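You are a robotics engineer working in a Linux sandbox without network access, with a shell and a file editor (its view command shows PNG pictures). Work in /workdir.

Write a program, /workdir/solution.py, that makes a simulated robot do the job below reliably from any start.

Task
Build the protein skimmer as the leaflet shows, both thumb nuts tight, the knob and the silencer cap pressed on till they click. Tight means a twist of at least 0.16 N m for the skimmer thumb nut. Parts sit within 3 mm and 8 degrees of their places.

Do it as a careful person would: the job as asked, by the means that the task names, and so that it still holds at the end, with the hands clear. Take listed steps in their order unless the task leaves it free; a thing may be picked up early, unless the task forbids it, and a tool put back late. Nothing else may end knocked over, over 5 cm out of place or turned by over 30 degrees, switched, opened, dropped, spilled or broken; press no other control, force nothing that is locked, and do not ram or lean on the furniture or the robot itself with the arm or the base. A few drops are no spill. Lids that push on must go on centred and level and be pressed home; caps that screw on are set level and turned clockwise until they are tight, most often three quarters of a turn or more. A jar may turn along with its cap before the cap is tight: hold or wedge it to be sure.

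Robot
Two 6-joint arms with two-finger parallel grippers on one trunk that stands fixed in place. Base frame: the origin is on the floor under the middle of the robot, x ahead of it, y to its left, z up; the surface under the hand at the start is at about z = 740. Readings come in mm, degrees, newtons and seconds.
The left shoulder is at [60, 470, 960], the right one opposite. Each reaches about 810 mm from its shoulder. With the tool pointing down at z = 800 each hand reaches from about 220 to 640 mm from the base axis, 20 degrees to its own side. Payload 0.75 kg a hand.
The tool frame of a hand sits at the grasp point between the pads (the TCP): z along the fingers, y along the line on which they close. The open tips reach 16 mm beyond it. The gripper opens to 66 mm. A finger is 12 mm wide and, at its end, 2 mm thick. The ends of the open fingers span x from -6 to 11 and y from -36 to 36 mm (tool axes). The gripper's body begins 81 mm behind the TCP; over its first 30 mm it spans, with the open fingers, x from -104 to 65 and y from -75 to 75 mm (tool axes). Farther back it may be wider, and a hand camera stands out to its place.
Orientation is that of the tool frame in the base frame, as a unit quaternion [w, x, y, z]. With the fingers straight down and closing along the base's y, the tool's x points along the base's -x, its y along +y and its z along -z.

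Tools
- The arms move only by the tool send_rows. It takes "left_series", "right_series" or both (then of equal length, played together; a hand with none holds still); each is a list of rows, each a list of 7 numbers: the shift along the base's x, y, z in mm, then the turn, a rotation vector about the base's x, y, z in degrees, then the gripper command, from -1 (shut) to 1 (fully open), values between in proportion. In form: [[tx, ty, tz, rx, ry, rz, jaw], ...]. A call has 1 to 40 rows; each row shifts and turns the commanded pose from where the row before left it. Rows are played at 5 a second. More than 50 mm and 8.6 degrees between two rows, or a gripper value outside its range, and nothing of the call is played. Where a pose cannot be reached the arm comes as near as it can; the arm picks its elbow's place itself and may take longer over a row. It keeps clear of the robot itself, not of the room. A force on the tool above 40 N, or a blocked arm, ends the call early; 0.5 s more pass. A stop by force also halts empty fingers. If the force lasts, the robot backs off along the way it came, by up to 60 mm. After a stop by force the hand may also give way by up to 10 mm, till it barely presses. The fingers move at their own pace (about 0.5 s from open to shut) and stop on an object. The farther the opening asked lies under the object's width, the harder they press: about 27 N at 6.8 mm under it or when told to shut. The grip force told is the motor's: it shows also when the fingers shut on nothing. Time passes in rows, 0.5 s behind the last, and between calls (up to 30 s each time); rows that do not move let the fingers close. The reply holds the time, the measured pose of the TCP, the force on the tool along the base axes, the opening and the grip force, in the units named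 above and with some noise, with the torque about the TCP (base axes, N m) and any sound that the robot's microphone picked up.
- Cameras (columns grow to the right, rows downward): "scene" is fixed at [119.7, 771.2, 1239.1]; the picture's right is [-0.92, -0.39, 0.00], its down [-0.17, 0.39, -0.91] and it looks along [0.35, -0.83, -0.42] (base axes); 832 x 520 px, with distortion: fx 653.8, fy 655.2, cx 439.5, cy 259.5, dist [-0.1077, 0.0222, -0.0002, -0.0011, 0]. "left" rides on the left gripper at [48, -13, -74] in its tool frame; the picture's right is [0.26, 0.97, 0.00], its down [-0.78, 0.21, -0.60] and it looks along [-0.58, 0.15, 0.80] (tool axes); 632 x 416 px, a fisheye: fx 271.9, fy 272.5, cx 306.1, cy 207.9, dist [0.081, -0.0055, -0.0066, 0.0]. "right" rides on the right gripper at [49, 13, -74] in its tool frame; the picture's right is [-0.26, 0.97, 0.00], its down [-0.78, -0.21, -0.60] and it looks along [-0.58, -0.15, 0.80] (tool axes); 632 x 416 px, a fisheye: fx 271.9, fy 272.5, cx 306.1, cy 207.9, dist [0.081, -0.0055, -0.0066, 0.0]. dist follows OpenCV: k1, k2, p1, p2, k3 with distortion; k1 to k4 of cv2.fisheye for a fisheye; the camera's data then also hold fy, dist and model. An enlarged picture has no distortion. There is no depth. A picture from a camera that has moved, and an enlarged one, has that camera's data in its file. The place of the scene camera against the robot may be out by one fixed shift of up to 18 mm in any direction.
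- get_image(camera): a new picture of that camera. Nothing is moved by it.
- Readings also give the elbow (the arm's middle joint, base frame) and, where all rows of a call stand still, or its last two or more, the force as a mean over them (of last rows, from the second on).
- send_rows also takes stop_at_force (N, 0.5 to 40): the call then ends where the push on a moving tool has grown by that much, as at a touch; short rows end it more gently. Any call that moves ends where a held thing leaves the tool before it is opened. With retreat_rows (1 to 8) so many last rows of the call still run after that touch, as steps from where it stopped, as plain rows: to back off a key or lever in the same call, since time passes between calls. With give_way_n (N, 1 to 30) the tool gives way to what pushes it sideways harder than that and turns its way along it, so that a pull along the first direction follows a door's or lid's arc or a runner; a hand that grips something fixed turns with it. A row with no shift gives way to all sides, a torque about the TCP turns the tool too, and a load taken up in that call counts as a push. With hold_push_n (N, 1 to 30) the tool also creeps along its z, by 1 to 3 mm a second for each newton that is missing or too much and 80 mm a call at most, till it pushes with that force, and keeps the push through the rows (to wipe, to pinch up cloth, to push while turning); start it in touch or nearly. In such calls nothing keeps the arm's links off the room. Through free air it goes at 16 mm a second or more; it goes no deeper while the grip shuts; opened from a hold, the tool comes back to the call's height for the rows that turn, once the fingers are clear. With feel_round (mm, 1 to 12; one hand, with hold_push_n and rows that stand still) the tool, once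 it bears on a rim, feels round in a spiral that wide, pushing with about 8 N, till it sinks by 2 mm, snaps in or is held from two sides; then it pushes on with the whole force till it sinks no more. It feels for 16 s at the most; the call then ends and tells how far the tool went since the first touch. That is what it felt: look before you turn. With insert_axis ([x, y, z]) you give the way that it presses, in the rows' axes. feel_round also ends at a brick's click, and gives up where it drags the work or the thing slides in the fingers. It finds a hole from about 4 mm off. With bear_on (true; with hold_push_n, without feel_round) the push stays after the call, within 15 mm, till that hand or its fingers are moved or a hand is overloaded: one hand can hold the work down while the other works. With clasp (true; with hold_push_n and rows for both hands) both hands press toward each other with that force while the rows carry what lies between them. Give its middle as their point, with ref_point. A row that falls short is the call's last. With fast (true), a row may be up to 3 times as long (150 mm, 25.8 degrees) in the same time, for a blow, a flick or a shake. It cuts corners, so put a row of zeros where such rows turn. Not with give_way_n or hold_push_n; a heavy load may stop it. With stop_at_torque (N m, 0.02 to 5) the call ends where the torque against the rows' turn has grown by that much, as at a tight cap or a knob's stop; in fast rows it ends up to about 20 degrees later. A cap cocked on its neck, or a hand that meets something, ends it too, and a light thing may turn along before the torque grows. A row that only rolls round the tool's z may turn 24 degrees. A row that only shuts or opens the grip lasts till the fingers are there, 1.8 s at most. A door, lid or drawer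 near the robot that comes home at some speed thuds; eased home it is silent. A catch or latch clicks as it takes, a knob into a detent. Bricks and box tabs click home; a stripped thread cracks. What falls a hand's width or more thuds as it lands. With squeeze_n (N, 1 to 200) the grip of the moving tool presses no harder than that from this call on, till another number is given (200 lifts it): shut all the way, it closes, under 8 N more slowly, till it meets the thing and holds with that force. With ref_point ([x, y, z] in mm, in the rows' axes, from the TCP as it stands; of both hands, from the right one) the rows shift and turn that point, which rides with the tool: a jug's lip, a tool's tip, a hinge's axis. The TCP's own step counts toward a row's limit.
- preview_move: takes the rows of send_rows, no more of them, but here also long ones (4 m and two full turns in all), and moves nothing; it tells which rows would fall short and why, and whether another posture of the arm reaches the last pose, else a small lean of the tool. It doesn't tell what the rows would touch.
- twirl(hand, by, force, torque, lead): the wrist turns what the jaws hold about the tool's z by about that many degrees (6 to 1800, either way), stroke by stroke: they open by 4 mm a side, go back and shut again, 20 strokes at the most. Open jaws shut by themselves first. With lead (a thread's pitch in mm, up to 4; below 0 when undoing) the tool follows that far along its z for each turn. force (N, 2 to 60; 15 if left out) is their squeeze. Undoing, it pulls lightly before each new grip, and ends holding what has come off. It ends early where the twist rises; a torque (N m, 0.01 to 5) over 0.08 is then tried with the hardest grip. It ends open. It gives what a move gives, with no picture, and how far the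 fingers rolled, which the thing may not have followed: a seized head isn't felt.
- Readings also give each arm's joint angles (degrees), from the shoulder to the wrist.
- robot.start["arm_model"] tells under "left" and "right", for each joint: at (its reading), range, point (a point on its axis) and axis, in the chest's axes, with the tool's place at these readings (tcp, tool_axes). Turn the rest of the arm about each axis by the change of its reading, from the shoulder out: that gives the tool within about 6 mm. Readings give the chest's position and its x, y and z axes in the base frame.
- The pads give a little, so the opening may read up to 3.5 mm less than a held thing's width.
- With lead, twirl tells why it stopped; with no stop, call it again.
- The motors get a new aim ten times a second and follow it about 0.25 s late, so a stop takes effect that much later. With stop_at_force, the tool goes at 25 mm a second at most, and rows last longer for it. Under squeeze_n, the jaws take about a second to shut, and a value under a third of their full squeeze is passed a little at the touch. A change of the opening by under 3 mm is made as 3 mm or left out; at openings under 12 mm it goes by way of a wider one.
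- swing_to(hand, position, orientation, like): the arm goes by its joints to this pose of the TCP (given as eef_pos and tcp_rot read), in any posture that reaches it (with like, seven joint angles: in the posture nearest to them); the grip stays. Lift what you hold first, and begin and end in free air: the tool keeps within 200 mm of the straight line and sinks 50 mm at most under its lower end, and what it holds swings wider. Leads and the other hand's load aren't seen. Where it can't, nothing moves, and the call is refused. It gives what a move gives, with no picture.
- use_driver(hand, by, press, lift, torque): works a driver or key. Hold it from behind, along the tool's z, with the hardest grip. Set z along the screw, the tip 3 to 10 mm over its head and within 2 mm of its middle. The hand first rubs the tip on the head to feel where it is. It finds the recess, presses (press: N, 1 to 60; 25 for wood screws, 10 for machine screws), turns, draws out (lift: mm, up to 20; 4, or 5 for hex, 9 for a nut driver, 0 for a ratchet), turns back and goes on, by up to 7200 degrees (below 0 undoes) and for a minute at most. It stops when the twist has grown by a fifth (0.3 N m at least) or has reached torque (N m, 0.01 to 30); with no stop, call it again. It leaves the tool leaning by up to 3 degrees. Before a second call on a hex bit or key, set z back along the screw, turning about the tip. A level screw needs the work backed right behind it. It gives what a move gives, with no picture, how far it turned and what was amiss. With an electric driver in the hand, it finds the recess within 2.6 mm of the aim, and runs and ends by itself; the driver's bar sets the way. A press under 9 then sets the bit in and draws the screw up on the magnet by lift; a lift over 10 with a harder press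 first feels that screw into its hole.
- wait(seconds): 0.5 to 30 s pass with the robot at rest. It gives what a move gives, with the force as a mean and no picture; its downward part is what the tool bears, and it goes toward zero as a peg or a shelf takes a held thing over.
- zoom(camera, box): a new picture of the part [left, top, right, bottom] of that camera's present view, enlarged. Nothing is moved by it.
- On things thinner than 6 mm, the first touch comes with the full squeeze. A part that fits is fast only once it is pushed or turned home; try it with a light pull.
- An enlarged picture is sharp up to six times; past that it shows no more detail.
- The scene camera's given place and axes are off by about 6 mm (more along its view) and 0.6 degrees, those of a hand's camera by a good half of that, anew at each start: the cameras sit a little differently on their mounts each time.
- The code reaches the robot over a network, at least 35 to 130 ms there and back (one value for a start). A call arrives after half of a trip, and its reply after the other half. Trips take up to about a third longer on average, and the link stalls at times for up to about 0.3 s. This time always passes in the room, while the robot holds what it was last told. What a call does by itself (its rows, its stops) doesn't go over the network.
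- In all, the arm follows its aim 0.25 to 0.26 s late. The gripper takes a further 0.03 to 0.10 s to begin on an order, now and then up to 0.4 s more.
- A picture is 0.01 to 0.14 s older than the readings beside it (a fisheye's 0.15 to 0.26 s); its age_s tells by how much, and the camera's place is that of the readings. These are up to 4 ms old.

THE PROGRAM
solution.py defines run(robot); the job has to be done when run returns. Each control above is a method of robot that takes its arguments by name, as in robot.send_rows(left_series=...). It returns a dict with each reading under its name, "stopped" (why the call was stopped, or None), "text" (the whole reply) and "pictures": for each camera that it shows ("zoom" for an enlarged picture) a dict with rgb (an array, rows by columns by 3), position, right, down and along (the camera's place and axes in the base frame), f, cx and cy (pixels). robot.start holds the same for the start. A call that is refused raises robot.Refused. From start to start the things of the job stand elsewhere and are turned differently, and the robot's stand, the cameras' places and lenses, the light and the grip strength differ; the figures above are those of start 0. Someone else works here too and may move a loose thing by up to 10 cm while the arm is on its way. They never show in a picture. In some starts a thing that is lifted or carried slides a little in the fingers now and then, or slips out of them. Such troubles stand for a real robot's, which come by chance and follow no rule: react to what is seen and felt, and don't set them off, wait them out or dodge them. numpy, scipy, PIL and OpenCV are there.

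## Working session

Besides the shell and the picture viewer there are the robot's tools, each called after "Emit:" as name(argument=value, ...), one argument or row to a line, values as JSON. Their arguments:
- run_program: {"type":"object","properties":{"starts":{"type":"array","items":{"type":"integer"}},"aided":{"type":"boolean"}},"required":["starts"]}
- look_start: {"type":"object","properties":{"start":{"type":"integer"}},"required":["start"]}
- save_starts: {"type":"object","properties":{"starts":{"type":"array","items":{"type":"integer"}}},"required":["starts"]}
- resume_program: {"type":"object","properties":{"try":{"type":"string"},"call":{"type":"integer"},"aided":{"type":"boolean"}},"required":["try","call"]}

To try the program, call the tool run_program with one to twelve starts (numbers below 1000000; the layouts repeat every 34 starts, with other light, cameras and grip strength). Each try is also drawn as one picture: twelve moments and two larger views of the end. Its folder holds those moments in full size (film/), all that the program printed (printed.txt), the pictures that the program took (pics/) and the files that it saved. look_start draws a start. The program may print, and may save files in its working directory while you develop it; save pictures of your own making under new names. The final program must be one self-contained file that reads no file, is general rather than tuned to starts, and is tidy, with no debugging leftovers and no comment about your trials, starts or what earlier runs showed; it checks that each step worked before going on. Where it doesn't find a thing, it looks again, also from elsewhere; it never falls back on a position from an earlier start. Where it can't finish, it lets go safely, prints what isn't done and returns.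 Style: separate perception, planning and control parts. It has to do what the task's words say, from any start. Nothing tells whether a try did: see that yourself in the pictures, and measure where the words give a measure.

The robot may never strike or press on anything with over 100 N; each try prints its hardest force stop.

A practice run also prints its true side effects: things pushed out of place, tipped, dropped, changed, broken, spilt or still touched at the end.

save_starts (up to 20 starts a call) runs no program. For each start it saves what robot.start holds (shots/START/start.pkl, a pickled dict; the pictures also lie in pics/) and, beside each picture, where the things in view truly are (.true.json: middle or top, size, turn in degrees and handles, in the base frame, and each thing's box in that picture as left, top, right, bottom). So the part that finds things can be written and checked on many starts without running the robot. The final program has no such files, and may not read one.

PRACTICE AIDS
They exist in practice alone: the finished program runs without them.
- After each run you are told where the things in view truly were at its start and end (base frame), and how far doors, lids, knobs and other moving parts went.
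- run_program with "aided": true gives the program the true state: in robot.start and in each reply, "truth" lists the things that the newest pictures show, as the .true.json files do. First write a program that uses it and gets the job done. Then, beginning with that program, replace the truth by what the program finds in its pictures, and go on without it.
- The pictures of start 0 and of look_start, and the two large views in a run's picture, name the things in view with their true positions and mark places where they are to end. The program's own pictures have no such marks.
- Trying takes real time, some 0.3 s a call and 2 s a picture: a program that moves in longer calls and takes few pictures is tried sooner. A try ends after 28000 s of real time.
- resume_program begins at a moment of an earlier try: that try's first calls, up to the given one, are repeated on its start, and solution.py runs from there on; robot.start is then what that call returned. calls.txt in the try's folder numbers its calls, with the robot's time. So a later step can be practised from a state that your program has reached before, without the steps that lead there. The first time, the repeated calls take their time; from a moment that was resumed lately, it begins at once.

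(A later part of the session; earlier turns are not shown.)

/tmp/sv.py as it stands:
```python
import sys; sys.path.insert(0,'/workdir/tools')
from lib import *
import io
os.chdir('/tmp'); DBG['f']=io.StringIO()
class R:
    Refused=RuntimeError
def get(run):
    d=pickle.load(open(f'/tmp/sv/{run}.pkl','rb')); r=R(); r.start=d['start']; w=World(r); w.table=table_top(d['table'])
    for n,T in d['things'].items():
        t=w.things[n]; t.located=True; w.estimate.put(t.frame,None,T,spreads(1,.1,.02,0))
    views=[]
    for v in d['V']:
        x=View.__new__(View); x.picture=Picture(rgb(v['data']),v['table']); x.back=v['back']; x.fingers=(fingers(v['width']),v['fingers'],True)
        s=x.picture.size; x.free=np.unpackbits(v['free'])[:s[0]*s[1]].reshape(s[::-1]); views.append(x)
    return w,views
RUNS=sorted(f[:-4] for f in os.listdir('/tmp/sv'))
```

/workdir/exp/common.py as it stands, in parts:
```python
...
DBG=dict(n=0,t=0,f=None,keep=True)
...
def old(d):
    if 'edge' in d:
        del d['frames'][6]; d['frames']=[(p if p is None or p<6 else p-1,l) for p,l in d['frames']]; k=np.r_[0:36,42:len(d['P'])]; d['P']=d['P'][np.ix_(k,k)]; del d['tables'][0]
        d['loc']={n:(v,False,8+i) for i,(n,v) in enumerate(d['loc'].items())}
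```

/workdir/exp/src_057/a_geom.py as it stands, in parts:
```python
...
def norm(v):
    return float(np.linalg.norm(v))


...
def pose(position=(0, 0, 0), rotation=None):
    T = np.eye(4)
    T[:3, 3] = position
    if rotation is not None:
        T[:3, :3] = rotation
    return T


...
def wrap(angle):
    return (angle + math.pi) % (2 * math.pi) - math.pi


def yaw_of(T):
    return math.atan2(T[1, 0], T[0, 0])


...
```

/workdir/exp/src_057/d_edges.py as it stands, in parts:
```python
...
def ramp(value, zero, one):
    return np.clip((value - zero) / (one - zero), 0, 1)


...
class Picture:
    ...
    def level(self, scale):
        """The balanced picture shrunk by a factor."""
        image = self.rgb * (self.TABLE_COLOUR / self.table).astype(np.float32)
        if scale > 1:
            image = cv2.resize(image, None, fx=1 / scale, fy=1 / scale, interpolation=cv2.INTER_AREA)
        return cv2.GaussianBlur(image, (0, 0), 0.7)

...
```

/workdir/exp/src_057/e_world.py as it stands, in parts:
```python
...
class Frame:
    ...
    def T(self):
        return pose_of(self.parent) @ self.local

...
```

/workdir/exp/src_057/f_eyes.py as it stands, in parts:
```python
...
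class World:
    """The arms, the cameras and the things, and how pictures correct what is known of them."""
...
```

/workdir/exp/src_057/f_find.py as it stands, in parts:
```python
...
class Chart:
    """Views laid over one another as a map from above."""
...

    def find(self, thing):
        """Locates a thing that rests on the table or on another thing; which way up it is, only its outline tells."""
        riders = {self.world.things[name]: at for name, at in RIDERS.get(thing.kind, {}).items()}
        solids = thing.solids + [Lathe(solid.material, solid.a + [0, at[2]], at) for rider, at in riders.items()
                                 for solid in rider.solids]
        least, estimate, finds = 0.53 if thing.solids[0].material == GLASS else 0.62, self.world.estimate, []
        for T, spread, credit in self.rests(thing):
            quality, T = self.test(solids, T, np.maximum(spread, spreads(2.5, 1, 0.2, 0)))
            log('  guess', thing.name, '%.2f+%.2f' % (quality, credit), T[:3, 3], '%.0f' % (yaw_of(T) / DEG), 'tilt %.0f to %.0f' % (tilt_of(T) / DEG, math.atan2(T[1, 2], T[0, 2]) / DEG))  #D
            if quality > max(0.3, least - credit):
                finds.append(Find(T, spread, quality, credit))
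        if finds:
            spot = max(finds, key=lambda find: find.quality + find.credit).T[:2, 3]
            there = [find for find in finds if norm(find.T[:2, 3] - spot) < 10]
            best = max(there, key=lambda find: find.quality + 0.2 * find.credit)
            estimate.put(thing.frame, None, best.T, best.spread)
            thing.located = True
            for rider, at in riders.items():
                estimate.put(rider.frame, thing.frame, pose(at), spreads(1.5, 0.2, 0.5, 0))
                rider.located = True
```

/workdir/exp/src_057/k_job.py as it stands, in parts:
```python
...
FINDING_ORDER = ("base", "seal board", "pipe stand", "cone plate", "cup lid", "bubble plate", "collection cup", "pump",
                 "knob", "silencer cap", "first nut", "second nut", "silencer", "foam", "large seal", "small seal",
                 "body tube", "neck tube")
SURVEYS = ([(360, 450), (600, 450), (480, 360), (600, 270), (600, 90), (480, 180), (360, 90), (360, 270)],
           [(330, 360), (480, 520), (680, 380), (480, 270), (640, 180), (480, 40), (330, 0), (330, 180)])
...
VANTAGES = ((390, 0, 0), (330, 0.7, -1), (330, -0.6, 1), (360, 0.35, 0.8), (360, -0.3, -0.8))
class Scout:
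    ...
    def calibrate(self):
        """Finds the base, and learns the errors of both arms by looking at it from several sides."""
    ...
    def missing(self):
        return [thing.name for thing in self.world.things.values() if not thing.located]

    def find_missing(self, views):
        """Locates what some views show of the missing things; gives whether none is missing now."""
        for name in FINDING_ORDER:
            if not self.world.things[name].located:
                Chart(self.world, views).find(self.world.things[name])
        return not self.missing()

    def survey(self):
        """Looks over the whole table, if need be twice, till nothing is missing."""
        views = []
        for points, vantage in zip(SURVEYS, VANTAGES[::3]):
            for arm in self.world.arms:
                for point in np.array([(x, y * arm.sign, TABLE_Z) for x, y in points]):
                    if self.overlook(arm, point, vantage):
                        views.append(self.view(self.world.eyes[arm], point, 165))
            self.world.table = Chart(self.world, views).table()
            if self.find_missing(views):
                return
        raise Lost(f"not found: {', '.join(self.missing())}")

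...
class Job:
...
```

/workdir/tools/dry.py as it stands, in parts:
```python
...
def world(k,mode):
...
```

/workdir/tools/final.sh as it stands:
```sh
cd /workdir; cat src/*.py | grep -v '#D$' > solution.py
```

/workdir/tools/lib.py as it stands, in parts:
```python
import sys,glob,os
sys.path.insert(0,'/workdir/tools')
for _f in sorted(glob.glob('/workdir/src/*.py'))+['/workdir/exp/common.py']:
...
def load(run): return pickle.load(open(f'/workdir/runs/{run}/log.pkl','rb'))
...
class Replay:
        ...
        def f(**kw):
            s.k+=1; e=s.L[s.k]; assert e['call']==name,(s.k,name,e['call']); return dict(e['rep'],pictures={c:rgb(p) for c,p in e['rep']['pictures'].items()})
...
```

```bash
cd /workdir; cp -r src /tmp/src_before; python3 - <<'E'
import sys; sys.path.insert(0,'tools'); from ed import sub
sub('src/d_edges.py','''        """The balanced picture shrunk by a factor."""
        image = self.rgb * (self.TABLE_COLOUR / self.table).astype(np.float32)
''','''        """The balanced picture shrunk by a factor. A burnt-out channel is never left the darkest: it would tint white."""
        image = self.rgb * (self.TABLE_COLOUR / self.table).astype(np.float32)
        r, g, b = np.moveaxis(image, -1, 0)
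        middle = np.clip(b, np.minimum(r, g), np.maximum(r, g))[..., None]
        image += ramp(np.float32(self.rgb), 244, 252) * np.maximum(middle - image, 0)
''')
E
cat > /tmp/a3.py <<'E'
import sys; sys.path.insert(0,'/workdir/tools')
from lib import *
import io,time
os.chdir('/tmp')
for RUN in sys.argv[1:]:
    DBG['f']=f=io.StringIO()
    try:
        r=Replay(RUN); w=World(r); J=Job(w); J.scout.calibrate(); J.scout.survey()
    except Exception as e: print(RUN,'ERR',repr(e)[:80])
    for l in f.getvalue().splitlines():
        if 'fit ' in l or 'offsets' in l or ('guess' in l and any(k in l for k in ('nut','cap','stand'))): print(l[:120])
    print({n:t.T[:2,3].round().tolist() for n,t in w.things.items()})
E
time python3 /tmp/a3.py 058_start163
```

```text
0 0| offsets [ 0.2   0.04 -0.37 -5.49 -1.66 -1.32]
0 0| offsets [-0.44  0.08  0.19 -1.26 -0.1   2.37]
0 0|   guess pipe stand 0.56+0.12 [ 657.21 -367.26  740.  ] -101 tilt 0 to 0
0 0|   guess pipe stand 0.32+0.12 [ 645.75 -426.78  740.  ] 78 tilt 0 to 0
0 0|   guess pipe stand 0.25+0.11 [ 649.42 -410.03  740.  ] 79 tilt 0 to 0
0 0|   guess silencer cap 0.58+0.26 [633.76 -85.53 740.  ] 0 tilt 0 to 0
0 0|   guess silencer cap 0.14+0.15 [ 528.68 -272.76  740.  ] 0 tilt 0 to 0
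0 0|   guess silencer cap 0.18+0.14 [360.43 -31.95 740.  ] 0 tilt 0 to 0
0 0|   guess silencer cap 0.57+0.14 [ 379.95 -292.45  740.  ] 0 tilt 0 to 0
0 0|   guess first nut 0.63+0.28 [360.71 -36.24 740.  ] 0 tilt 0 to 0
0 0|   guess first nut 0.64+0.27 [ 535.89 -276.51  740.  ] 0 tilt 0 to 0
0 0|   guess first nut 0.11+0.15 [824.89 522.08 740.  ] 0 tilt 0 to 0
0 0|   guess second nut 0.63+0.28 [360.71 -36.24 740.  ] 0 tilt 0 to 0
0 0|   guess second nut 0.11+0.15 [824.89 522.08 740.  ] 0 tilt 0 to 0
0 0|   guess second nut 0.23+0.14 [ 740.25 -339.32  740.  ] 0 tilt 0 to 0
{'base': [495.0, -133.0], 'seal board': [395.0, 100.0], 'pipe stand': [657.0, -367.0], 'pump': [366.0, -214.0], 'large seal': [407.0, 139.0], 'bubble plate': [662.0, -231.0], 'body tube': [560.0, 292.0], 'cone plate': [629.0, 108.0], 'air pipe': [652.0, -392.0], 'outlet pipe': [662.0, -343.0], 'silencer': [379.0, -292.0], 'knob': [596.0, -258.0], 'foam': [513.0, -6.0], 'silencer cap': [634.0, -86.0], 'neck tube': [563.0, -531.0], 'small seal': [384.0, 62.0], 'collection cup': [368.0, -417.0], 'cup lid': [461.0, -292.0], 'first nut': [536.0, -277.0], 'second nut': [361.0, -36.0]}
real	0m17.646s
user	0m22.743s
sys	0m0.447s
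```

```bash
cd /workdir; python3 - <<'E'
import sys; sys.path.insert(0,'tools'); from ed import sub
sub('src/f_find.py','''    def find(self, thing):''','''    def find(self, thing, lenience=0.0):''',
'''if quality > max(0.3, least - credit):''','''if quality > max(0.3, least - credit - lenience):''')
sub('src/k_job.py','''    def find_missing(self, views):''','''    def find_missing(self, views, lenience=0.0):''',
'''Chart(self.world, views).find(self.world.things[name])''','''Chart(self.world, views).find(self.world.things[name], lenience)''',
'''        """Looks over the whole table, if need be twice, till nothing is missing."""
        views = []
        for points, vantage in zip(SURVEYS, VANTAGES[::3]):''','''        """Looks over the whole table till nothing is missing; if need be twice, and then a weaker likeness will do."""
        views = []
        for points, vantage, lenience in zip(SURVEYS, VANTAGES[::3], (0.0, 0.1)):''',
'''            if self.find_missing(views):
                return
        raise Lost''','''            if self.find_missing(views, lenience):
                return
        raise Lost''',
'''"knob", "silencer cap", "first nut", "second nut", "silencer", "foam",''','''"knob", "silencer", "silencer cap", "first nut", "second nut", "foam",''')
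E
cat /tmp/cache.py | head -30; cat > /tmp/t14.py <<'E'
from sv import *
TR=pickle.load(open('/tmp/tr.pkl','rb')); out={}
for run in RUNS[int(sys.argv[1])::2]:
    w,V=get(run); old={n:t.T.copy() for n,t in w.things.items() if t.located}
    for n,p in TR[run].items(): old[n]=pose([*p,740])
    for n,t in w.things.items(): t.located=n=='base'
    for n in FINDING_ORDER:
        t=w.things[n]
        if not t.located:
            DBG['f']=f=io.StringIO(); Chart(w,V).find(t)
            G=[]
            for l in f.getvalue().splitlines():
                if 'guess' in l:
                    q,c=l.split(n)[1].split()[0].split('+'); p=[float(x) for x in l.split('[')[1].split(']')[0].split()[:2]]
                    G.append((float(q),float(c),p))
            out[run,n]=(G,[old[m][:2,3] for m in ([n] if 'nut' not in n else ['first nut','second nut'])])
    for n,t in w.things.items():
        d=min(norm((t.T-old[m])[:3,3]) for m in ([n] if 'nut' not in n else ['first nut','second nut']))
        if not t.located or d>3 or abs(wrap(yaw_of(t.T)-yaw_of(old[n])))>.05: print(run,n,t.located,t.T[:3,3],old[n][:3,3],flush=True)
pickle.dump(out,open(f'/tmp/t14_{sys.argv[1]}.pkl','wb')); print('done')
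E
cd /tmp; export OMP_NUM_THREADS=1 OPENBLAS_NUM_THREADS=1; time (python3 t14.py 0 & python3 t14.py 1; wait)
```

```text
import sys; sys.path.insert(0,'/workdir/tools')
from lib import *
import io
os.chdir('/tmp'); os.makedirs('/tmp/sv',exist_ok=True)
class Done(Exception): pass
def fm(s,views):
    for name in FINDING_ORDER[:-2]:
        t=s.world.things[name]
        if not t.located: Chart(s.world,views).find(t)
    w=s.world
    V=[dict(data=v.picture.data,table=v.picture.table0,back=v.back,fingers=v.fingers[1],width=v.width,free=np.packbits(v.free)) for v in views]
    pickle.dump(dict(V=V,things={n:t.T for n,t in w.things.items() if t.located},table=w.table[0].corners[::2,:2],start=w.arms[0].robot.start),open(f'/tmp/sv/{RUN}.pkl','wb'))
    raise Done
Scout.find_missing=fm
p0=Picture.__init__
def pi(s,data,table):
    p0(s,data,table); s.data=dict(data,rgb=cv2.imencode('.jpg',data['rgb'],[1,97,7,0x111111])[1]); s.table0=table
Picture.__init__=pi
v0=View.__init__
def vi(s,camera,picture): v0(s,camera,picture); s.width=camera.arm.width
View.__init__=vi
for RUN in sys.argv[1:]:
    DBG['f']=io.StringIO()
    try:
        r=Replay(RUN); w=World(r); J=Job(w); J.scout.calibrate(); J.scout.survey()
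    except Done: print(RUN,'ok',flush=True)
    except Exception as e: print(RUN,'ERR',repr(e)[:80],flush=True)
done
done
real	5m42.167s
user	10m58.592s
sys	0m7.198s
```

```bash
cd /tmp; python3 - <<'E'
import pickle,numpy as np,collections
D={**pickle.load(open('/tmp/t14_0.pkl','rb')),**pickle.load(open('/tmp/t14_1.pkl','rb'))}
T=collections.defaultdict(list);F=collections.defaultdict(list);M=collections.defaultdict(list)
for (run,n),(G,P) in D.items():
    tr=[q+c for q,c,p in G if min(np.linalg.norm(np.array(p)-x) for x in P)<4]; fa=[(q+c,q,p) for q,c,p in G if min(np.linalg.norm(np.array(p)-x) for x in P)>=4 and q>0.3]
    T[n].append(max(tr)); F[n].append(max(fa,default=(0,0,0))[0]); M[n].append(max(tr)-F[n][-1])
for n in T: print(n.ljust(15),'true',np.sort(T[n])[[0,1,2,24]].round(2),'false',np.sort(F[n])[[-1,-2,-3]].round(2),'margin',np.sort(M[n])[:3].round(2))
E
```

```text
seal board      true [1.   1.01 1.01 1.05] false [0.68 0.68 0.67] margin [0.37 0.37 0.38]
pipe stand      true [0.86 0.86 0.87 0.91] false [0.59 0.56 0.55] margin [0.32 0.35 0.37]
cone plate      true [0.91 0.94 0.95 1.03] false [0.8  0.79 0.79] margin [0.23 0.25 0.25]
cup lid         true [1.04 1.05 1.07 1.11] false [0.5  0.49 0.48] margin [0.58 0.62 0.62]
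bubble plate    true [0.91 0.92 0.93 0.98] false [0.46 0.45 0.41] margin [0.47 0.54 0.62]
collection cup  true [0.71 0.73 0.76 0.94] false [0.47 0.46 0.44] margin [0.4  0.43 0.44]
pump            true [0.84 0.85 0.86 0.93] false [0.48 0.47 0.47] margin [0.4  0.43 0.43]
knob            true [0.9  0.92 0.93 0.98] false [0.5  0.49 0.49] margin [0.44 0.44 0.45]
silencer        true [0.9  0.91 0.91 0.99] false [0.55 0.52 0.52] margin [0.39 0.43 0.44]
silencer cap    true [0.82 0.82 0.84 0.93] false [0.48 0.48 0.47] margin [0.45 0.47 0.49]
first nut       true [0.88 0.89 0.91 0.97] false [0 0 0] margin [0.88 0.89 0.91]
second nut      true [0.84 0.88 0.88 0.93] false [0 0 0] margin [0.84 0.88 0.88]
foam            true [0.95 0.96 0.98 1.06] false [0.47 0.47 0.45] margin [0.52 0.56 0.58]
body tube       true [0.57 0.59 0.61 0.77] false [0.53 0.41 0.  ] margin [0.23 0.49 0.57]
neck tube       true [0.61 0.62 0.63 0.86] false [0.57 0.5  0.47] margin [0.27 0.3  0.32]
```

```bash
cd /workdir; head -c 900 runs/057_start165/calls.txt; echo; for s in 165 168; do grep -n -i "stop" runs/057_start$s/calls.txt | grep -v -i "stop_at_torque" | cut -c1-300 | head; cat runs/057_start$s/printed.txt; done; cat tools/zs.py
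```

```text
1 0.8 s swing_to
2 1.6 s swing_to
3 4.2 s send_rows
4 5.3 s wait
5 5.4 s zoom
6 7.3 s send_rows
7 8.3 s wait
8 8.4 s zoom
9 10.5 s send_rows
10 11.6 s wait
11 11.7 s zoom
12 14.7 s send_rows
13 15.7 s wait
14 15.8 s zoom
15 19.0 s send_rows
16 20.1 s wait
17 20.1 s zoom
18 23.9 s send_rows
19 24.9 s wait
20 25.0 s zoom
21 31.1 s send_rows
22 32.2 s wait
23 32.3 s zoom
24 35.2 s send_rows
25 36.3 s wait
26 36.3 s zoom
27 39.4 s send_rows
28 42.2 s send_rows
29 43.3 s wait
30 43.4 s zoom
31 47.1 s send_rows
32 48.2 s wait
33 48.3 s zoom
34 54.2 s send_rows
35 55.3 s wait
36 55.3 s zoom
37 58.3 s send_rows
38 59.4 s wait
39 59.5 s zoom
40 62.8 s send_rows
41 64.6 s send_rows
42 65.7 s wait
43 65.7 s zoom
44 68.2 s send_rows
45 69.2 s wait
46 69.3 s zoom
47 71.1 s send_rows
48 72.2 s wait
49 72.3 s zoom
50 74.3 s send_rows
51 75.3 s wait
52 75.4 s zoom
53 77.2 s send_rows
54 78.3 s wait
55 7
The skimmer is built.
The skimmer is built.
"""zs.py RUN t0 t1 [cols size every]: sheet of the zoom pictures of a (clean) run between two robot times"""
from lib import *
d='/workdir/runs/'+sys.argv[1]
z=[l.split() for l in open(d+'/calls.txt') if 'zoom' in l]
fs=sorted(glob.glob(d+'/pics/*_zoom.png'),key=lambda s:int(s.split('/')[-1].split('_')[0]))
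a=[int(v) for v in sys.argv[2:]]+[6,300,1][len(sys.argv)-4:]; ims=[]
for c,f in zip(z,fs):
    if a[0]<=float(c[1])<=a[1]:
        im=cv2.imread(f); cv2.putText(im,'%s %ds'%(c[0],float(c[1])),(5,40),0,1.3,(0,255,0),3); ims.append(im)
print(len(ims)); sheet(ims[::a[4]],a[2],a[3])
```

```bash
cd /workdir; sh tools/final.sh; awk 'length>130' solution.py | wc -l; python3 -c "import solution; print('ok')"; cp solution.py exp/final_059.py; rm -rf exp/src_059; cp -r src exp/src_059; diff exp/final_057.py solution.py
```

```text
0
ok
562c562
<         """The balanced picture shrunk by a factor."""
---
>         """The balanced picture shrunk by a factor. A burnt-out channel is never left the darkest: it would tint white."""
563a564,566
>         r, g, b = np.moveaxis(image, -1, 0)
>         middle = np.clip(b, np.minimum(r, g), np.maximum(r, g))[..., None]
>         image += ramp(np.float32(self.rgb), 244, 252) * np.maximum(middle - image, 0)
1306c1309
<     def find(self, thing):
---
>     def find(self, thing, lenience=0.0):
1314c1317
<             if quality > max(0.3, least - credit):
---
>             if quality > max(0.3, least - credit - lenience):
2370c2373
<                  "knob", "silencer cap", "first nut", "second nut", "silencer", "foam", "large seal", "small seal",
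---
>                  "knob", "silencer", "silencer cap", "first nut", "second nut", "foam", "large seal", "small seal",
2456c2459
<     def find_missing(self, views):
---
>     def find_missing(self, views, lenience=0.0):
2460c2463
<                 Chart(self.world, views).find(self.world.things[name])
---
>                 Chart(self.world, views).find(self.world.things[name], lenience)
2464c2467
<         """Looks over the whole table, if need be twice, till nothing is missing."""
---
>         """Looks over the whole table till nothing is missing; if need be twice, and then a weaker likeness will do."""
2466c2469
<         for points, vantage in zip(SURVEYS, VANTAGES[::3]):
---
>         for points, vantage, lenience in zip(SURVEYS, VANTAGES[::3], (0.0, 0.1)):
2472c2475
<             if self.find_missing(views):
---
>             if self.find_missing(views, lenience):
```

Emit:
run_program(
  starts=[163,169,178,179,180,181,182,183],
)

```text
start 163: the program ran to its end; ended at 760 s after 371 calls; force stops 0; side effects: none; picture: runs/059_start163/film.png
truly, at the start (base frame, mm): skimmer base middle [488.0, -125.0, 812.0], turned -83.0 degrees; large seal middle [397.0, 146.0, 759.0], turned -107.0 degrees; skimmer pump middle [360.0, -208.0, 768.0], turned -65.0 degrees; bubble plate middle [655.0, -222.0, 746.0], turned -68.0 degrees; body tube middle [549.0, 299.0, 795.0], turned -166.0 degrees; cone plate middle [611.0, 127.0, 765.0], turned 34.0 degrees; outlet pipe middle [658.0, -333.0, 823.0], turned -101.0 degrees; air pipe middle [649.0, -382.0, 820.0], turned -101.0 degrees; air silencer middle [374.0, -286.0, 758.0], turned 117.0 degrees; silencer foam middle [504.0, 1.0, 756.0], turned -161.0 degrees; neck tube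 middle [560.0, -522.0, 772.0], turned -171.0 degrees; small seal middle [375.0, 69.0, 759.0], turned -107.0 degrees; collection cup middle [364.0, -410.0, 770.0], turned 114.0 degrees; cup lid middle [455.0, -284.0, 753.0], turned -87.0 degrees; skimmer thumb nut middle [352.0, -30.0, 748.0], turned 34.0 degrees; skimmer thumb nut middle [530.0, -268.0, 748.0], turned -36.0 degrees
truly, at the end (base frame, mm): skimmer base middle [372.0, -91.0, 812.0], turned -90.0 degrees; large seal middle [481.0, 88.0, 742.0], turned 88.0 degrees; skimmer pump middle [505.0, -372.0, 768.0], turned -54.0 degrees; bubble plate middle [655.0, -222.0, 746.0], turned -68.0 degrees; body tube middle [549.0, 299.0, 795.0], turned -166.0 degrees; cone plate middle [611.0, 127.0, 765.0], turned 34.0 degrees; outlet pipe middle [658.0, -333.0, 823.0], turned -101.0 degrees; air pipe middle [649.0, -382.0, 820.0], turned -101.0 degrees; air silencer middle [374.0, -286.0, 758.0], turned 117.0 degrees; silencer foam middle [504.0, 1.0, 756.0], turned -161.0 degrees; neck tube middle [560.0, -522.0, 772.0], turned -171.0 degrees; small seal middle [446.0, -471.0, 742.0], turned 111.0 degrees; collection cup middle [364.0, -410.0, 770.0], turned 114.0 degrees; cup lid middle [455.0, -284.0, 753.0], turned -87.0 degrees; skimmer thumb nut middle [526.0, -451.0, 748.0], turned -20.0 degrees; skimmer thumb nut middle [530.0, -268.0, 748.0], turned -36.0 degrees
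stopped in row 6 (right hand): the held thing left the tool; the commanded pose is now the measured one; looking again
the left hand met something; looking again
no hand could get at the large seal; looking again
no hand could get at the large seal; looking again
no hand could get at the large seal; looking again
no hand could get at the large seal; looking again
no hand could get at the large seal; looking again
no hand could get at the large seal; looking again
no hand could get at the large seal; looking again
no hand could get at the large seal; looking again
no hand could get at the large seal; looking again
no hand could get at the large seal; looking again
no hand could get at the large seal; looking again
Giving up: the large seal could not be put in its place
Not done: large seal, pump, bubble plate, body tube, cone plate, first nut, second nut, air pipe, outlet pipe, silencer, knob, foam, silencer cap, neck tube, small seal, collection cup, cup lid

start 169: the program ran to its end; ended at 1715 s after 1156 calls; force stops 1, the hardest at 40 N; side effects: none; picture: runs/059_start169/film.png
truly, at the start (base frame, mm): skimmer base middle [467.0, -9.0, 812.0], turned 1.0 degrees; large seal middle [339.0, 279.0, 759.0], turned -88.0 degrees; skimmer pump middle [432.0, 415.0, 768.0], turned -65.0 degrees; bubble plate middle [474.0, 102.0, 746.0], turned 101.0 degrees; body tube middle [441.0, 230.0, 795.0], turned -172.0 degrees; cone plate middle [566.0, 287.0, 765.0], turned -85.0 degrees; outlet pipe middle [530.0, -155.0, 823.0], turned -76.0 degrees; air pipe middle [542.0, -203.0, 820.0], turned -76.0 degrees; air silencer middle [658.0, -186.0, 758.0], turned -169.0 degrees; silencer foam middle [290.0, -216.0, 756.0], turned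 -29.0 degrees; neck tube middle [364.0, -326.0, 772.0], turned -19.0 degrees; small seal middle [342.0, 199.0, 759.0], turned -88.0 degrees; collection cup middle [437.0, -402.0, 770.0], turned -146.0 degrees; cup lid middle [318.0, -134.0, 753.0], turned 24.0 degrees; skimmer thumb nut middle [304.0, 97.0, 748.0], turned 147.0 degrees; skimmer thumb nut middle [438.0, -138.0, 748.0], turned 16.0 degrees
truly, at the end (base frame, mm): skimmer base middle [311.0, 12.0, 812.0], turned -91.0 degrees; large seal middle [301.0, 13.0, 754.0], turned -103.0 degrees; skimmer pump middle [301.0, 13.0, 780.0], turned -168.0 degrees; bubble plate middle [302.0, 13.0, 798.0], turned 80.0 degrees; body tube middle [302.0, 13.0, 812.0], turned 156.0 degrees; cone plate middle [314.0, 12.0, 892.0], turned -91.0 degrees; outlet pipe middle [346.0, -35.0, 827.0], turned -53.0 degrees; air pipe middle [349.0, 58.0, 825.0], turned -48.0 degrees; air silencer middle [348.0, 58.0, 903.0], turned -140.0 degrees; silencer foam middle [349.0, 58.0, 917.0], turned 45.0 degrees; neck tube middle [301.0, 14.0, 935.0], turned 59.0 degrees; small seal middle [301.0, 14.0, 920.0], turned -143.0 degrees; collection cup middle [301.0, 14.0, 952.0], turned -42.0 degrees; cup lid middle [301.0, 14.0, 989.0], turned -43.0 degrees; skimmer thumb nut middle [303.0, 78.0, 884.0], turned -177.0 degrees; skimmer thumb nut middle [300.0, -53.0, 884.0], turned -39.0 degrees
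The skimmer is built.

start 178: the program ran to its end; ended at 1876 s after 1396 calls; force stops 1, the hardest at 40 N; side effects: none; picture: runs/059_start178/film.png
truly, at the start (base frame, mm): skimmer base middle [505.0, 9.0, 812.0], turned 92.0 degrees; large seal middle [378.0, 337.0, 759.0], turned -84.0 degrees; skimmer pump middle [484.0, 206.0, 768.0], turned 29.0 degrees; bubble plate middle [571.0, 200.0, 746.0], turned -146.0 degrees; body tube middle [380.0, 68.0, 795.0], turned 175.0 degrees; cone plate middle [590.0, 340.0, 765.0], turned 97.0 degrees; outlet pipe middle [565.0, -172.0, 823.0], turned -89.0 degrees; air pipe middle [566.0, -222.0, 820.0], turned -89.0 degrees; air silencer middle [395.0, -118.0, 758.0], turned 36.0 degrees; silencer foam middle [385.0, -424.0, 756.0], turned -123.0 degrees; neck tube middle [592.0, -364.0, 772.0], turned 165.0 degrees; small seal middle [386.0, 258.0, 759.0], turned -84.0 degrees; collection cup middle [403.0, -209.0, 770.0], turned 159.0 degrees; cup lid middle [336.0, -44.0, 753.0], turned -5.0 degrees; skimmer thumb nut middle [624.0, 47.0, 748.0], turned -76.0 degrees; skimmer thumb nut middle [618.0, -51.0, 748.0], turned 118.0 degrees
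truly, at the end (base frame, mm): skimmer base middle [329.0, 4.0, 812.0], turned 91.0 degrees; large seal middle [339.0, 4.0, 754.0], turned -49.0 degrees; skimmer pump middle [339.0, 5.0, 780.0], turned -5.0 degrees; bubble plate middle [339.0, 5.0, 798.0], turned 134.0 degrees; body tube middle [339.0, 4.0, 812.0], turned 156.0 degrees; cone plate middle [326.0, 3.0, 892.0], turned 91.0 degrees; outlet pipe middle [292.0, 49.0, 827.0], turned -53.0 degrees; air pipe middle [294.0, -44.0, 825.0], turned -21.0 degrees; air silencer middle [294.0, -46.0, 903.0], turned 121.0 degrees; silencer foam middle [294.0, -46.0, 917.0], turned -62.0 degrees; neck tube middle [338.0, 3.0, 935.0], turned -149.0 degrees; small seal middle [338.0, 4.0, 920.0], turned 156.0 degrees; collection cup middle [337.0, 3.0, 952.0], turned 151.0 degrees; cup lid middle [337.0, 3.0, 989.0], turned -9.0 degrees; skimmer thumb nut middle [338.0, 70.0, 884.0], turned -175.0 degrees; skimmer thumb nut middle [340.0, -62.0, 884.0], turned -164.0 degrees
the silencer is not where it was; looking again
The skimmer is built.

start 179: the program ran to its end; ended at 1863 s after 1292 calls; force stops 0; side effects: none; picture: runs/059_start179/film.png
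truly, at the start (base frame, mm): skimmer base middle [477.0, -28.0, 812.0], turned -178.0 degrees; large seal middle [318.0, 155.0, 759.0], turned -91.0 degrees; skimmer pump middle [423.0, 82.0, 768.0], turned 164.0 degrees; bubble plate middle [292.0, 278.0, 746.0], turned -6.0 degrees; body tube middle [468.0, 395.0, 795.0], turned 25.0 degrees; cone plate middle [541.0, 205.0, 765.0], turned -78.0 degrees; outlet pipe middle [595.0, -201.0, 823.0], turned -87.0 degrees; air pipe middle [598.0, -251.0, 820.0], turned -87.0 degrees; air silencer middle [434.0, -267.0, 758.0], turned -112.0 degrees; silencer foam middle [500.0, -187.0, 756.0], turned -88.0 degrees; neck tube middle [451.0, -188.0, 772.0], turned -7.0 degrees; small seal middle [317.0, 75.0, 759.0], turned -91.0 degrees; collection cup middle [479.0, -380.0, 770.0], turned -67.0 degrees; cup lid middle [596.0, -431.0, 753.0], turned -158.0 degrees; skimmer thumb nut middle [427.0, 175.0, 748.0], turned -170.0 degrees; skimmer thumb nut middle [345.0, -135.0, 748.0], turned 19.0 degrees
truly, at the end (base frame, mm): skimmer base middle [321.0, -73.0, 812.0], turned -91.0 degrees; large seal middle [310.0, -73.0, 754.0], turned -100.0 degrees; skimmer pump middle [310.0, -73.0, 780.0], turned 141.0 degrees; bubble plate middle [310.0, -73.0, 798.0], turned 71.0 degrees; body tube middle [310.0, -73.0, 812.0], turned -31.0 degrees; cone plate middle [323.0, -73.0, 892.0], turned -91.0 degrees; outlet pipe middle [357.0, -119.0, 827.0], turned -64.0 degrees; air pipe middle [357.0, -28.0, 824.0], turned -47.0 degrees; air silencer middle [357.0, -28.0, 903.0], turned -62.0 degrees; neck tube middle [310.0, -73.0, 935.0], turned 18.0 degrees; small seal middle [310.0, -73.0, 920.0], turned 117.0 degrees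; collection cup middle [310.0, -74.0, 952.0], turned -13.0 degrees; cup lid middle [309.0, -74.0, 989.0], turned -109.0 degrees; skimmer thumb nut middle [312.0, -7.0, 884.0], turned 70.0 degrees; skimmer thumb nut middle [310.0, -139.0, 884.0], turned -28.0 degrees; level knob middle [357.0, -119.0, 899.0], turned -148.0 degrees
the first nut is not where it was; looking again
The skimmer is built.

start 180: the program ran to its end; ended at 1668 s after 1208 calls; force stops 0; side effects: none; picture: runs/059_start180/film.png
truly, at the start (base frame, mm): skimmer base middle [484.0, -45.0, 812.0], turned -86.0 degrees; large seal middle [312.0, 216.0, 759.0], turned -81.0 degrees; skimmer pump middle [369.0, -95.0, 768.0], turned -62.0 degrees; bubble plate middle [467.0, 128.0, 746.0], turned -158.0 degrees; body tube middle [531.0, 301.0, 795.0], turned 147.0 degrees; cone plate middle [577.0, 160.0, 765.0], turned -87.0 degrees; outlet pipe middle [580.0, -247.0, 823.0], turned -90.0 degrees; air pipe middle [580.0, -297.0, 820.0], turned -90.0 degrees; air silencer middle [542.0, -184.0, 758.0], turned 29.0 degrees; silencer foam middle [296.0, -255.0, 756.0], turned -43.0 degrees; neck tube middle [409.0, -337.0, 772.0], turned 120.0 degrees; small seal middle [325.0, 137.0, 759.0], turned -81.0 degrees; collection cup middle [734.0, -395.0, 770.0], turned 99.0 degrees; cup lid middle [376.0, -482.0, 753.0], turned 147.0 degrees; skimmer thumb nut middle [638.0, -45.0, 748.0], turned 82.0 degrees; skimmer thumb nut middle [355.0, -197.0, 748.0], turned 144.0 degrees
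truly, at the end (base frame, mm): skimmer base middle [331.0, -18.0, 812.0], turned -90.0 degrees; large seal middle [320.0, -17.0, 754.0], turned -50.0 degrees; skimmer pump middle [321.0, -18.0, 780.0], turned -37.0 degrees; bubble plate middle [321.0, -17.0, 798.0], turned -168.0 degrees; body tube middle [321.0, -17.0, 812.0], turned 102.0 degrees; cone plate middle [334.0, -18.0, 892.0], turned -91.0 degrees; outlet pipe middle [367.0, -64.0, 827.0], turned -58.0 degrees; air pipe middle [367.0, 28.0, 825.0], turned -47.0 degrees; air silencer middle [368.0, 27.0, 903.0], turned 96.0 degrees; silencer foam middle [368.0, 27.0, 917.0], turned 57.0 degrees; neck tube middle [321.0, -18.0, 935.0], turned 160.0 degrees; small seal middle [321.0, -18.0, 920.0], turned -4.0 degrees; collection cup middle [321.0, -17.0, 952.0], turned 160.0 degrees; cup lid middle [321.0, -17.0, 989.0], turned -64.0 degrees; skimmer thumb nut middle [321.0, 48.0, 884.0], turned -119.0 degrees; skimmer thumb nut middle [321.0, -84.0, 884.0], turned 87.0 degrees
The skimmer is built.

start 181: the program ran to its end; ended at 1649 s after 1178 calls; force stops 0; side effects: none; picture: runs/059_start181/film.png
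truly, at the start (base frame, mm): skimmer base middle [402.0, -51.0, 812.0], turned 89.0 degrees; large seal middle [340.0, 182.0, 759.0], turned -91.0 degrees; skimmer pump middle [426.0, 163.0, 768.0], turned 7.0 degrees; bubble plate middle [582.0, 59.0, 746.0], turned 68.0 degrees; body tube middle [333.0, 357.0, 795.0], turned 63.0 degrees; cone plate middle [615.0, 275.0, 765.0], turned -26.0 degrees; outlet pipe middle [542.0, -196.0, 823.0], turned -89.0 degrees; air pipe middle [543.0, -246.0, 820.0], turned -89.0 degrees; air silencer middle [632.0, -262.0, 758.0], turned -33.0 degrees; silencer foam middle [712.0, -352.0, 756.0], turned 12.0 degrees; neck tube middle [412.0, -182.0, 772.0], turned -68.0 degrees; small seal middle [338.0, 102.0, 759.0], turned -91.0 degrees; collection cup middle [480.0, -395.0, 770.0], turned 13.0 degrees; cup lid middle [544.0, -76.0, 753.0], turned -122.0 degrees; skimmer thumb nut middle [468.0, 104.0, 748.0], turned -131.0 degrees; skimmer thumb nut middle [657.0, -96.0, 748.0], turned -65.0 degrees
truly, at the end (base frame, mm): skimmer base middle [319.0, -40.0, 812.0], turned -91.0 degrees; large seal middle [308.0, -39.0, 754.0], turned -90.0 degrees; skimmer pump middle [309.0, -40.0, 780.0], turned -27.0 degrees; bubble plate middle [310.0, -40.0, 798.0], turned 99.0 degrees; body tube middle [309.0, -39.0, 812.0], turned 18.0 degrees; cone plate middle [323.0, -39.0, 892.0], turned -91.0 degrees; outlet pipe middle [354.0, -86.0, 827.0], turned -61.0 degrees; air pipe middle [357.0, 5.0, 825.0], turned -69.0 degrees; air silencer middle [357.0, 5.0, 903.0], turned 21.0 degrees; neck tube middle [310.0, -38.0, 935.0], turned -79.0 degrees; small seal middle [310.0, -39.0, 920.0], turned -55.0 degrees; collection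 cup middle [310.0, -38.0, 952.0], turned 63.0 degrees; cup lid middle [310.0, -39.0, 989.0], turned -109.0 degrees; skimmer thumb nut middle [310.0, 27.0, 884.0], turned -114.0 degrees; skimmer thumb nut middle [308.0, -105.0, 884.0], turned -44.0 degrees; level knob middle [354.0, -86.0, 899.0], turned 25.0 degrees
The skimmer is built.

start 182: the program ran to its end; ended at 1686 s after 1193 calls; force stops 0; side effects: none; picture: runs/059_start182/film.png
truly, at the start (base frame, mm): skimmer base middle [469.0, 65.0, 812.0], turned -2.0 degrees; large seal middle [315.0, 354.0, 759.0], turned -95.0 degrees; skimmer pump middle [415.0, 377.0, 768.0], turned -162.0 degrees; bubble plate middle [558.0, 518.0, 746.0], turned -124.0 degrees; body tube middle [414.0, 190.0, 795.0], turned -159.0 degrees; cone plate middle [583.0, 339.0, 765.0], turned -113.0 degrees; outlet pipe middle [592.0, -55.0, 823.0], turned -90.0 degrees; air pipe middle [591.0, -105.0, 820.0], turned -90.0 degrees; air silencer middle [561.0, -189.0, 766.0], turned -179.0 degrees; silencer foam middle [305.0, 40.0, 756.0], turned -39.0 degrees; neck tube middle [517.0, -60.0, 772.0], turned 6.0 degrees; small seal middle [307.0, 275.0, 759.0], turned -95.0 degrees; collection cup middle [479.0, -142.0, 770.0], turned 61.0 degrees; cup lid middle [339.0, -206.0, 753.0], turned 130.0 degrees; skimmer thumb nut middle [397.0, -73.0, 748.0], turned 77.0 degrees; skimmer thumb nut middle [291.0, 94.0, 748.0], turned -117.0 degrees
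truly, at the end (base frame, mm): skimmer base middle [365.0, 0.0, 812.0], turned -118.0 degrees; large seal middle [357.0, 6.0, 754.0], turned -73.0 degrees; skimmer pump middle [356.0, 6.0, 780.0], turned 160.0 degrees; bubble plate middle [356.0, 6.0, 798.0], turned 152.0 degrees; body tube middle [356.0, 5.0, 812.0], turned -178.0 degrees; cone plate middle [368.0, -2.0, 892.0], turned -118.0 degrees; outlet pipe middle [374.0, -58.0, 827.0], turned -103.0 degrees; air pipe middle [418.0, 23.0, 825.0], turned -75.0 degrees; air silencer middle [417.0, 22.0, 903.0], turned -164.0 degrees; silencer foam middle [417.0, 22.0, 917.0], turned -118.0 degrees; neck tube middle [356.0, 4.0, 935.0], turned 22.0 degrees; small seal middle [355.0, 4.0, 920.0], turned 11.0 degrees; collection cup middle [355.0, 4.0, 952.0], turned 79.0 degrees; cup lid middle [355.0, 4.0, 989.0], turned 88.0 degrees; skimmer thumb nut middle [325.0, -53.0, 884.0], turned 55.0 degrees; skimmer thumb nut middle [387.0, 63.0, 884.0], turned 17.0 degrees
The skimmer is built.

start 183: the program ran to its end; ended at 1673 s after 1237 calls; force stops 0; side effects: none; picture: runs/059_start183/film.png
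truly, at the start (base frame, mm): skimmer base middle [462.0, 39.0, 812.0], turned -100.0 degrees; large seal middle [380.0, 298.0, 759.0], turned -70.0 degrees; skimmer pump middle [555.0, 188.0, 768.0], turned -48.0 degrees; bubble plate middle [623.0, 53.0, 746.0], turned 170.0 degrees; body tube middle [319.0, 55.0, 795.0], turned 123.0 degrees; cone plate middle [582.0, 343.0, 765.0], turned 69.0 degrees; outlet pipe middle [525.0, -216.0, 823.0], turned -68.0 degrees; air pipe middle [544.0, -262.0, 820.0], turned -68.0 degrees; air silencer middle [577.0, -106.0, 758.0], turned 174.0 degrees; silencer foam middle [630.0, -45.0, 756.0], turned -24.0 degrees; neck tube middle [362.0, -283.0, 772.0], turned 35.0 degrees; small seal middle [408.0, 222.0, 759.0], turned -70.0 degrees; collection cup middle [428.0, -259.0, 770.0], turned 6.0 degrees; cup lid middle [345.0, -203.0, 753.0], turned -83.0 degrees; skimmer thumb nut middle [326.0, -69.0, 748.0], turned -23.0 degrees; skimmer thumb nut middle [434.0, -142.0, 748.0], turned -47.0 degrees
truly, at the end (base frame, mm): skimmer base middle [330.0, 15.0, 812.0], turned -92.0 degrees; large seal middle [320.0, 15.0, 754.0], turned -52.0 degrees; skimmer pump middle [321.0, 15.0, 780.0], turned -93.0 degrees; bubble plate middle [321.0, 15.0, 798.0], turned -172.0 degrees; body tube middle [320.0, 15.0, 812.0], turned 122.0 degrees; cone plate middle [333.0, 15.0, 892.0], turned -92.0 degrees; outlet pipe middle [365.0, -32.0, 827.0], turned -42.0 degrees; air pipe middle [368.0, 59.0, 824.0], turned -43.0 degrees; air silencer middle [368.0, 58.0, 903.0], turned -164.0 degrees; silencer foam middle [368.0, 58.0, 917.0], turned 5.0 degrees; neck tube middle [320.0, 15.0, 935.0], turned 11.0 degrees; small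 seal middle [319.0, 16.0, 920.0], turned -44.0 degrees; collection cup middle [320.0, 16.0, 952.0], turned 8.0 degrees; cup lid middle [320.0, 16.0, 989.0], turned -125.0 degrees; skimmer thumb nut middle [322.0, 81.0, 884.0], turned 27.0 degrees; skimmer thumb nut middle [318.0, -51.0, 884.0], turned -105.0 degrees
The skimmer is built.
```

```bash
cd /workdir; python3 tools/zs.py 059_start163 330 760 7 230 2; cat src/h_plan.py | grep -n "def \|^class "
```

```text
29
13:def beyond(value, limit, scale):
18:class Obstacles:
21:    def __init__(self, clouds):
25:    def of_things(cls, placed):
29:    def of_arm(cls, arm, *postures):
32:    def near(self, point, radius):
35:    def gap(self, solids, T, enough):
47:def height_over_table(solids, T):
53:def posture_cost(q):
62:def grasp(thing, spin, lean, side=1):
68:def ledge(thing):
74:def touch(thing, spin, lean):
80:def open_width(thing):
84:def way_up(T):
89:def over_grasp(T, G, by):
94:def approach_height(thing, T, G):
99:def leans_between(start, goal):
106:def home_posture(arm):
110:class Carry(NamedTuple):
118:class Planner:
119:    def __init__(self, world):
123:    def standing(self, *but):
128:    def way(self, arm, goal):
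135:        def gap(q):
143:        def free(stations, margin):
165:    def grasp_costs(self, arm, thing, T, grasps, rise, obstacles, bound, opening=None):
187:    def carry(self, thing, start, goal, rise=0.0, leans=None, bound=math.inf, placed=None, between=()):
215:    def levelling(self, thing, level):
225:    def push(self, thing, goal):
239:    def crowded(self, arm, poses):
246:    def free_places(self, thing, tilt=0):
264:    def nearest_arm(self, point):
267:    def handy_place(self, thing, arm):
272:    def aside(self, thing, away_from=None):
282:    def righting(self, thing):
291:    def hindrance(self, thing):
293:        def taking(part, *without):
302:    def as_held(self, thing, place, rise=0.0, bound=math.inf):
310:    def unload(self, thing):
316:    def route(self, thing, goal, rise=0.0, leans=None):
330:    def nearer(self, thing, goal, bound):
341:    def in_the_way(self, T):
351:    def work_place(self):
378:    def viewpoints(self, arm, point, clear_of=(), distances=(230, 280, 340), hidden_by=(), radius=25.0):
401:def climb(q, level, step=70):
415:def view_posture(arm, point, distance, azimuth, elevation, roll=0.0, squint=0.6):
423:def overlook(arm, point, distance=370.0, around=0.0, roll=0.0):
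```

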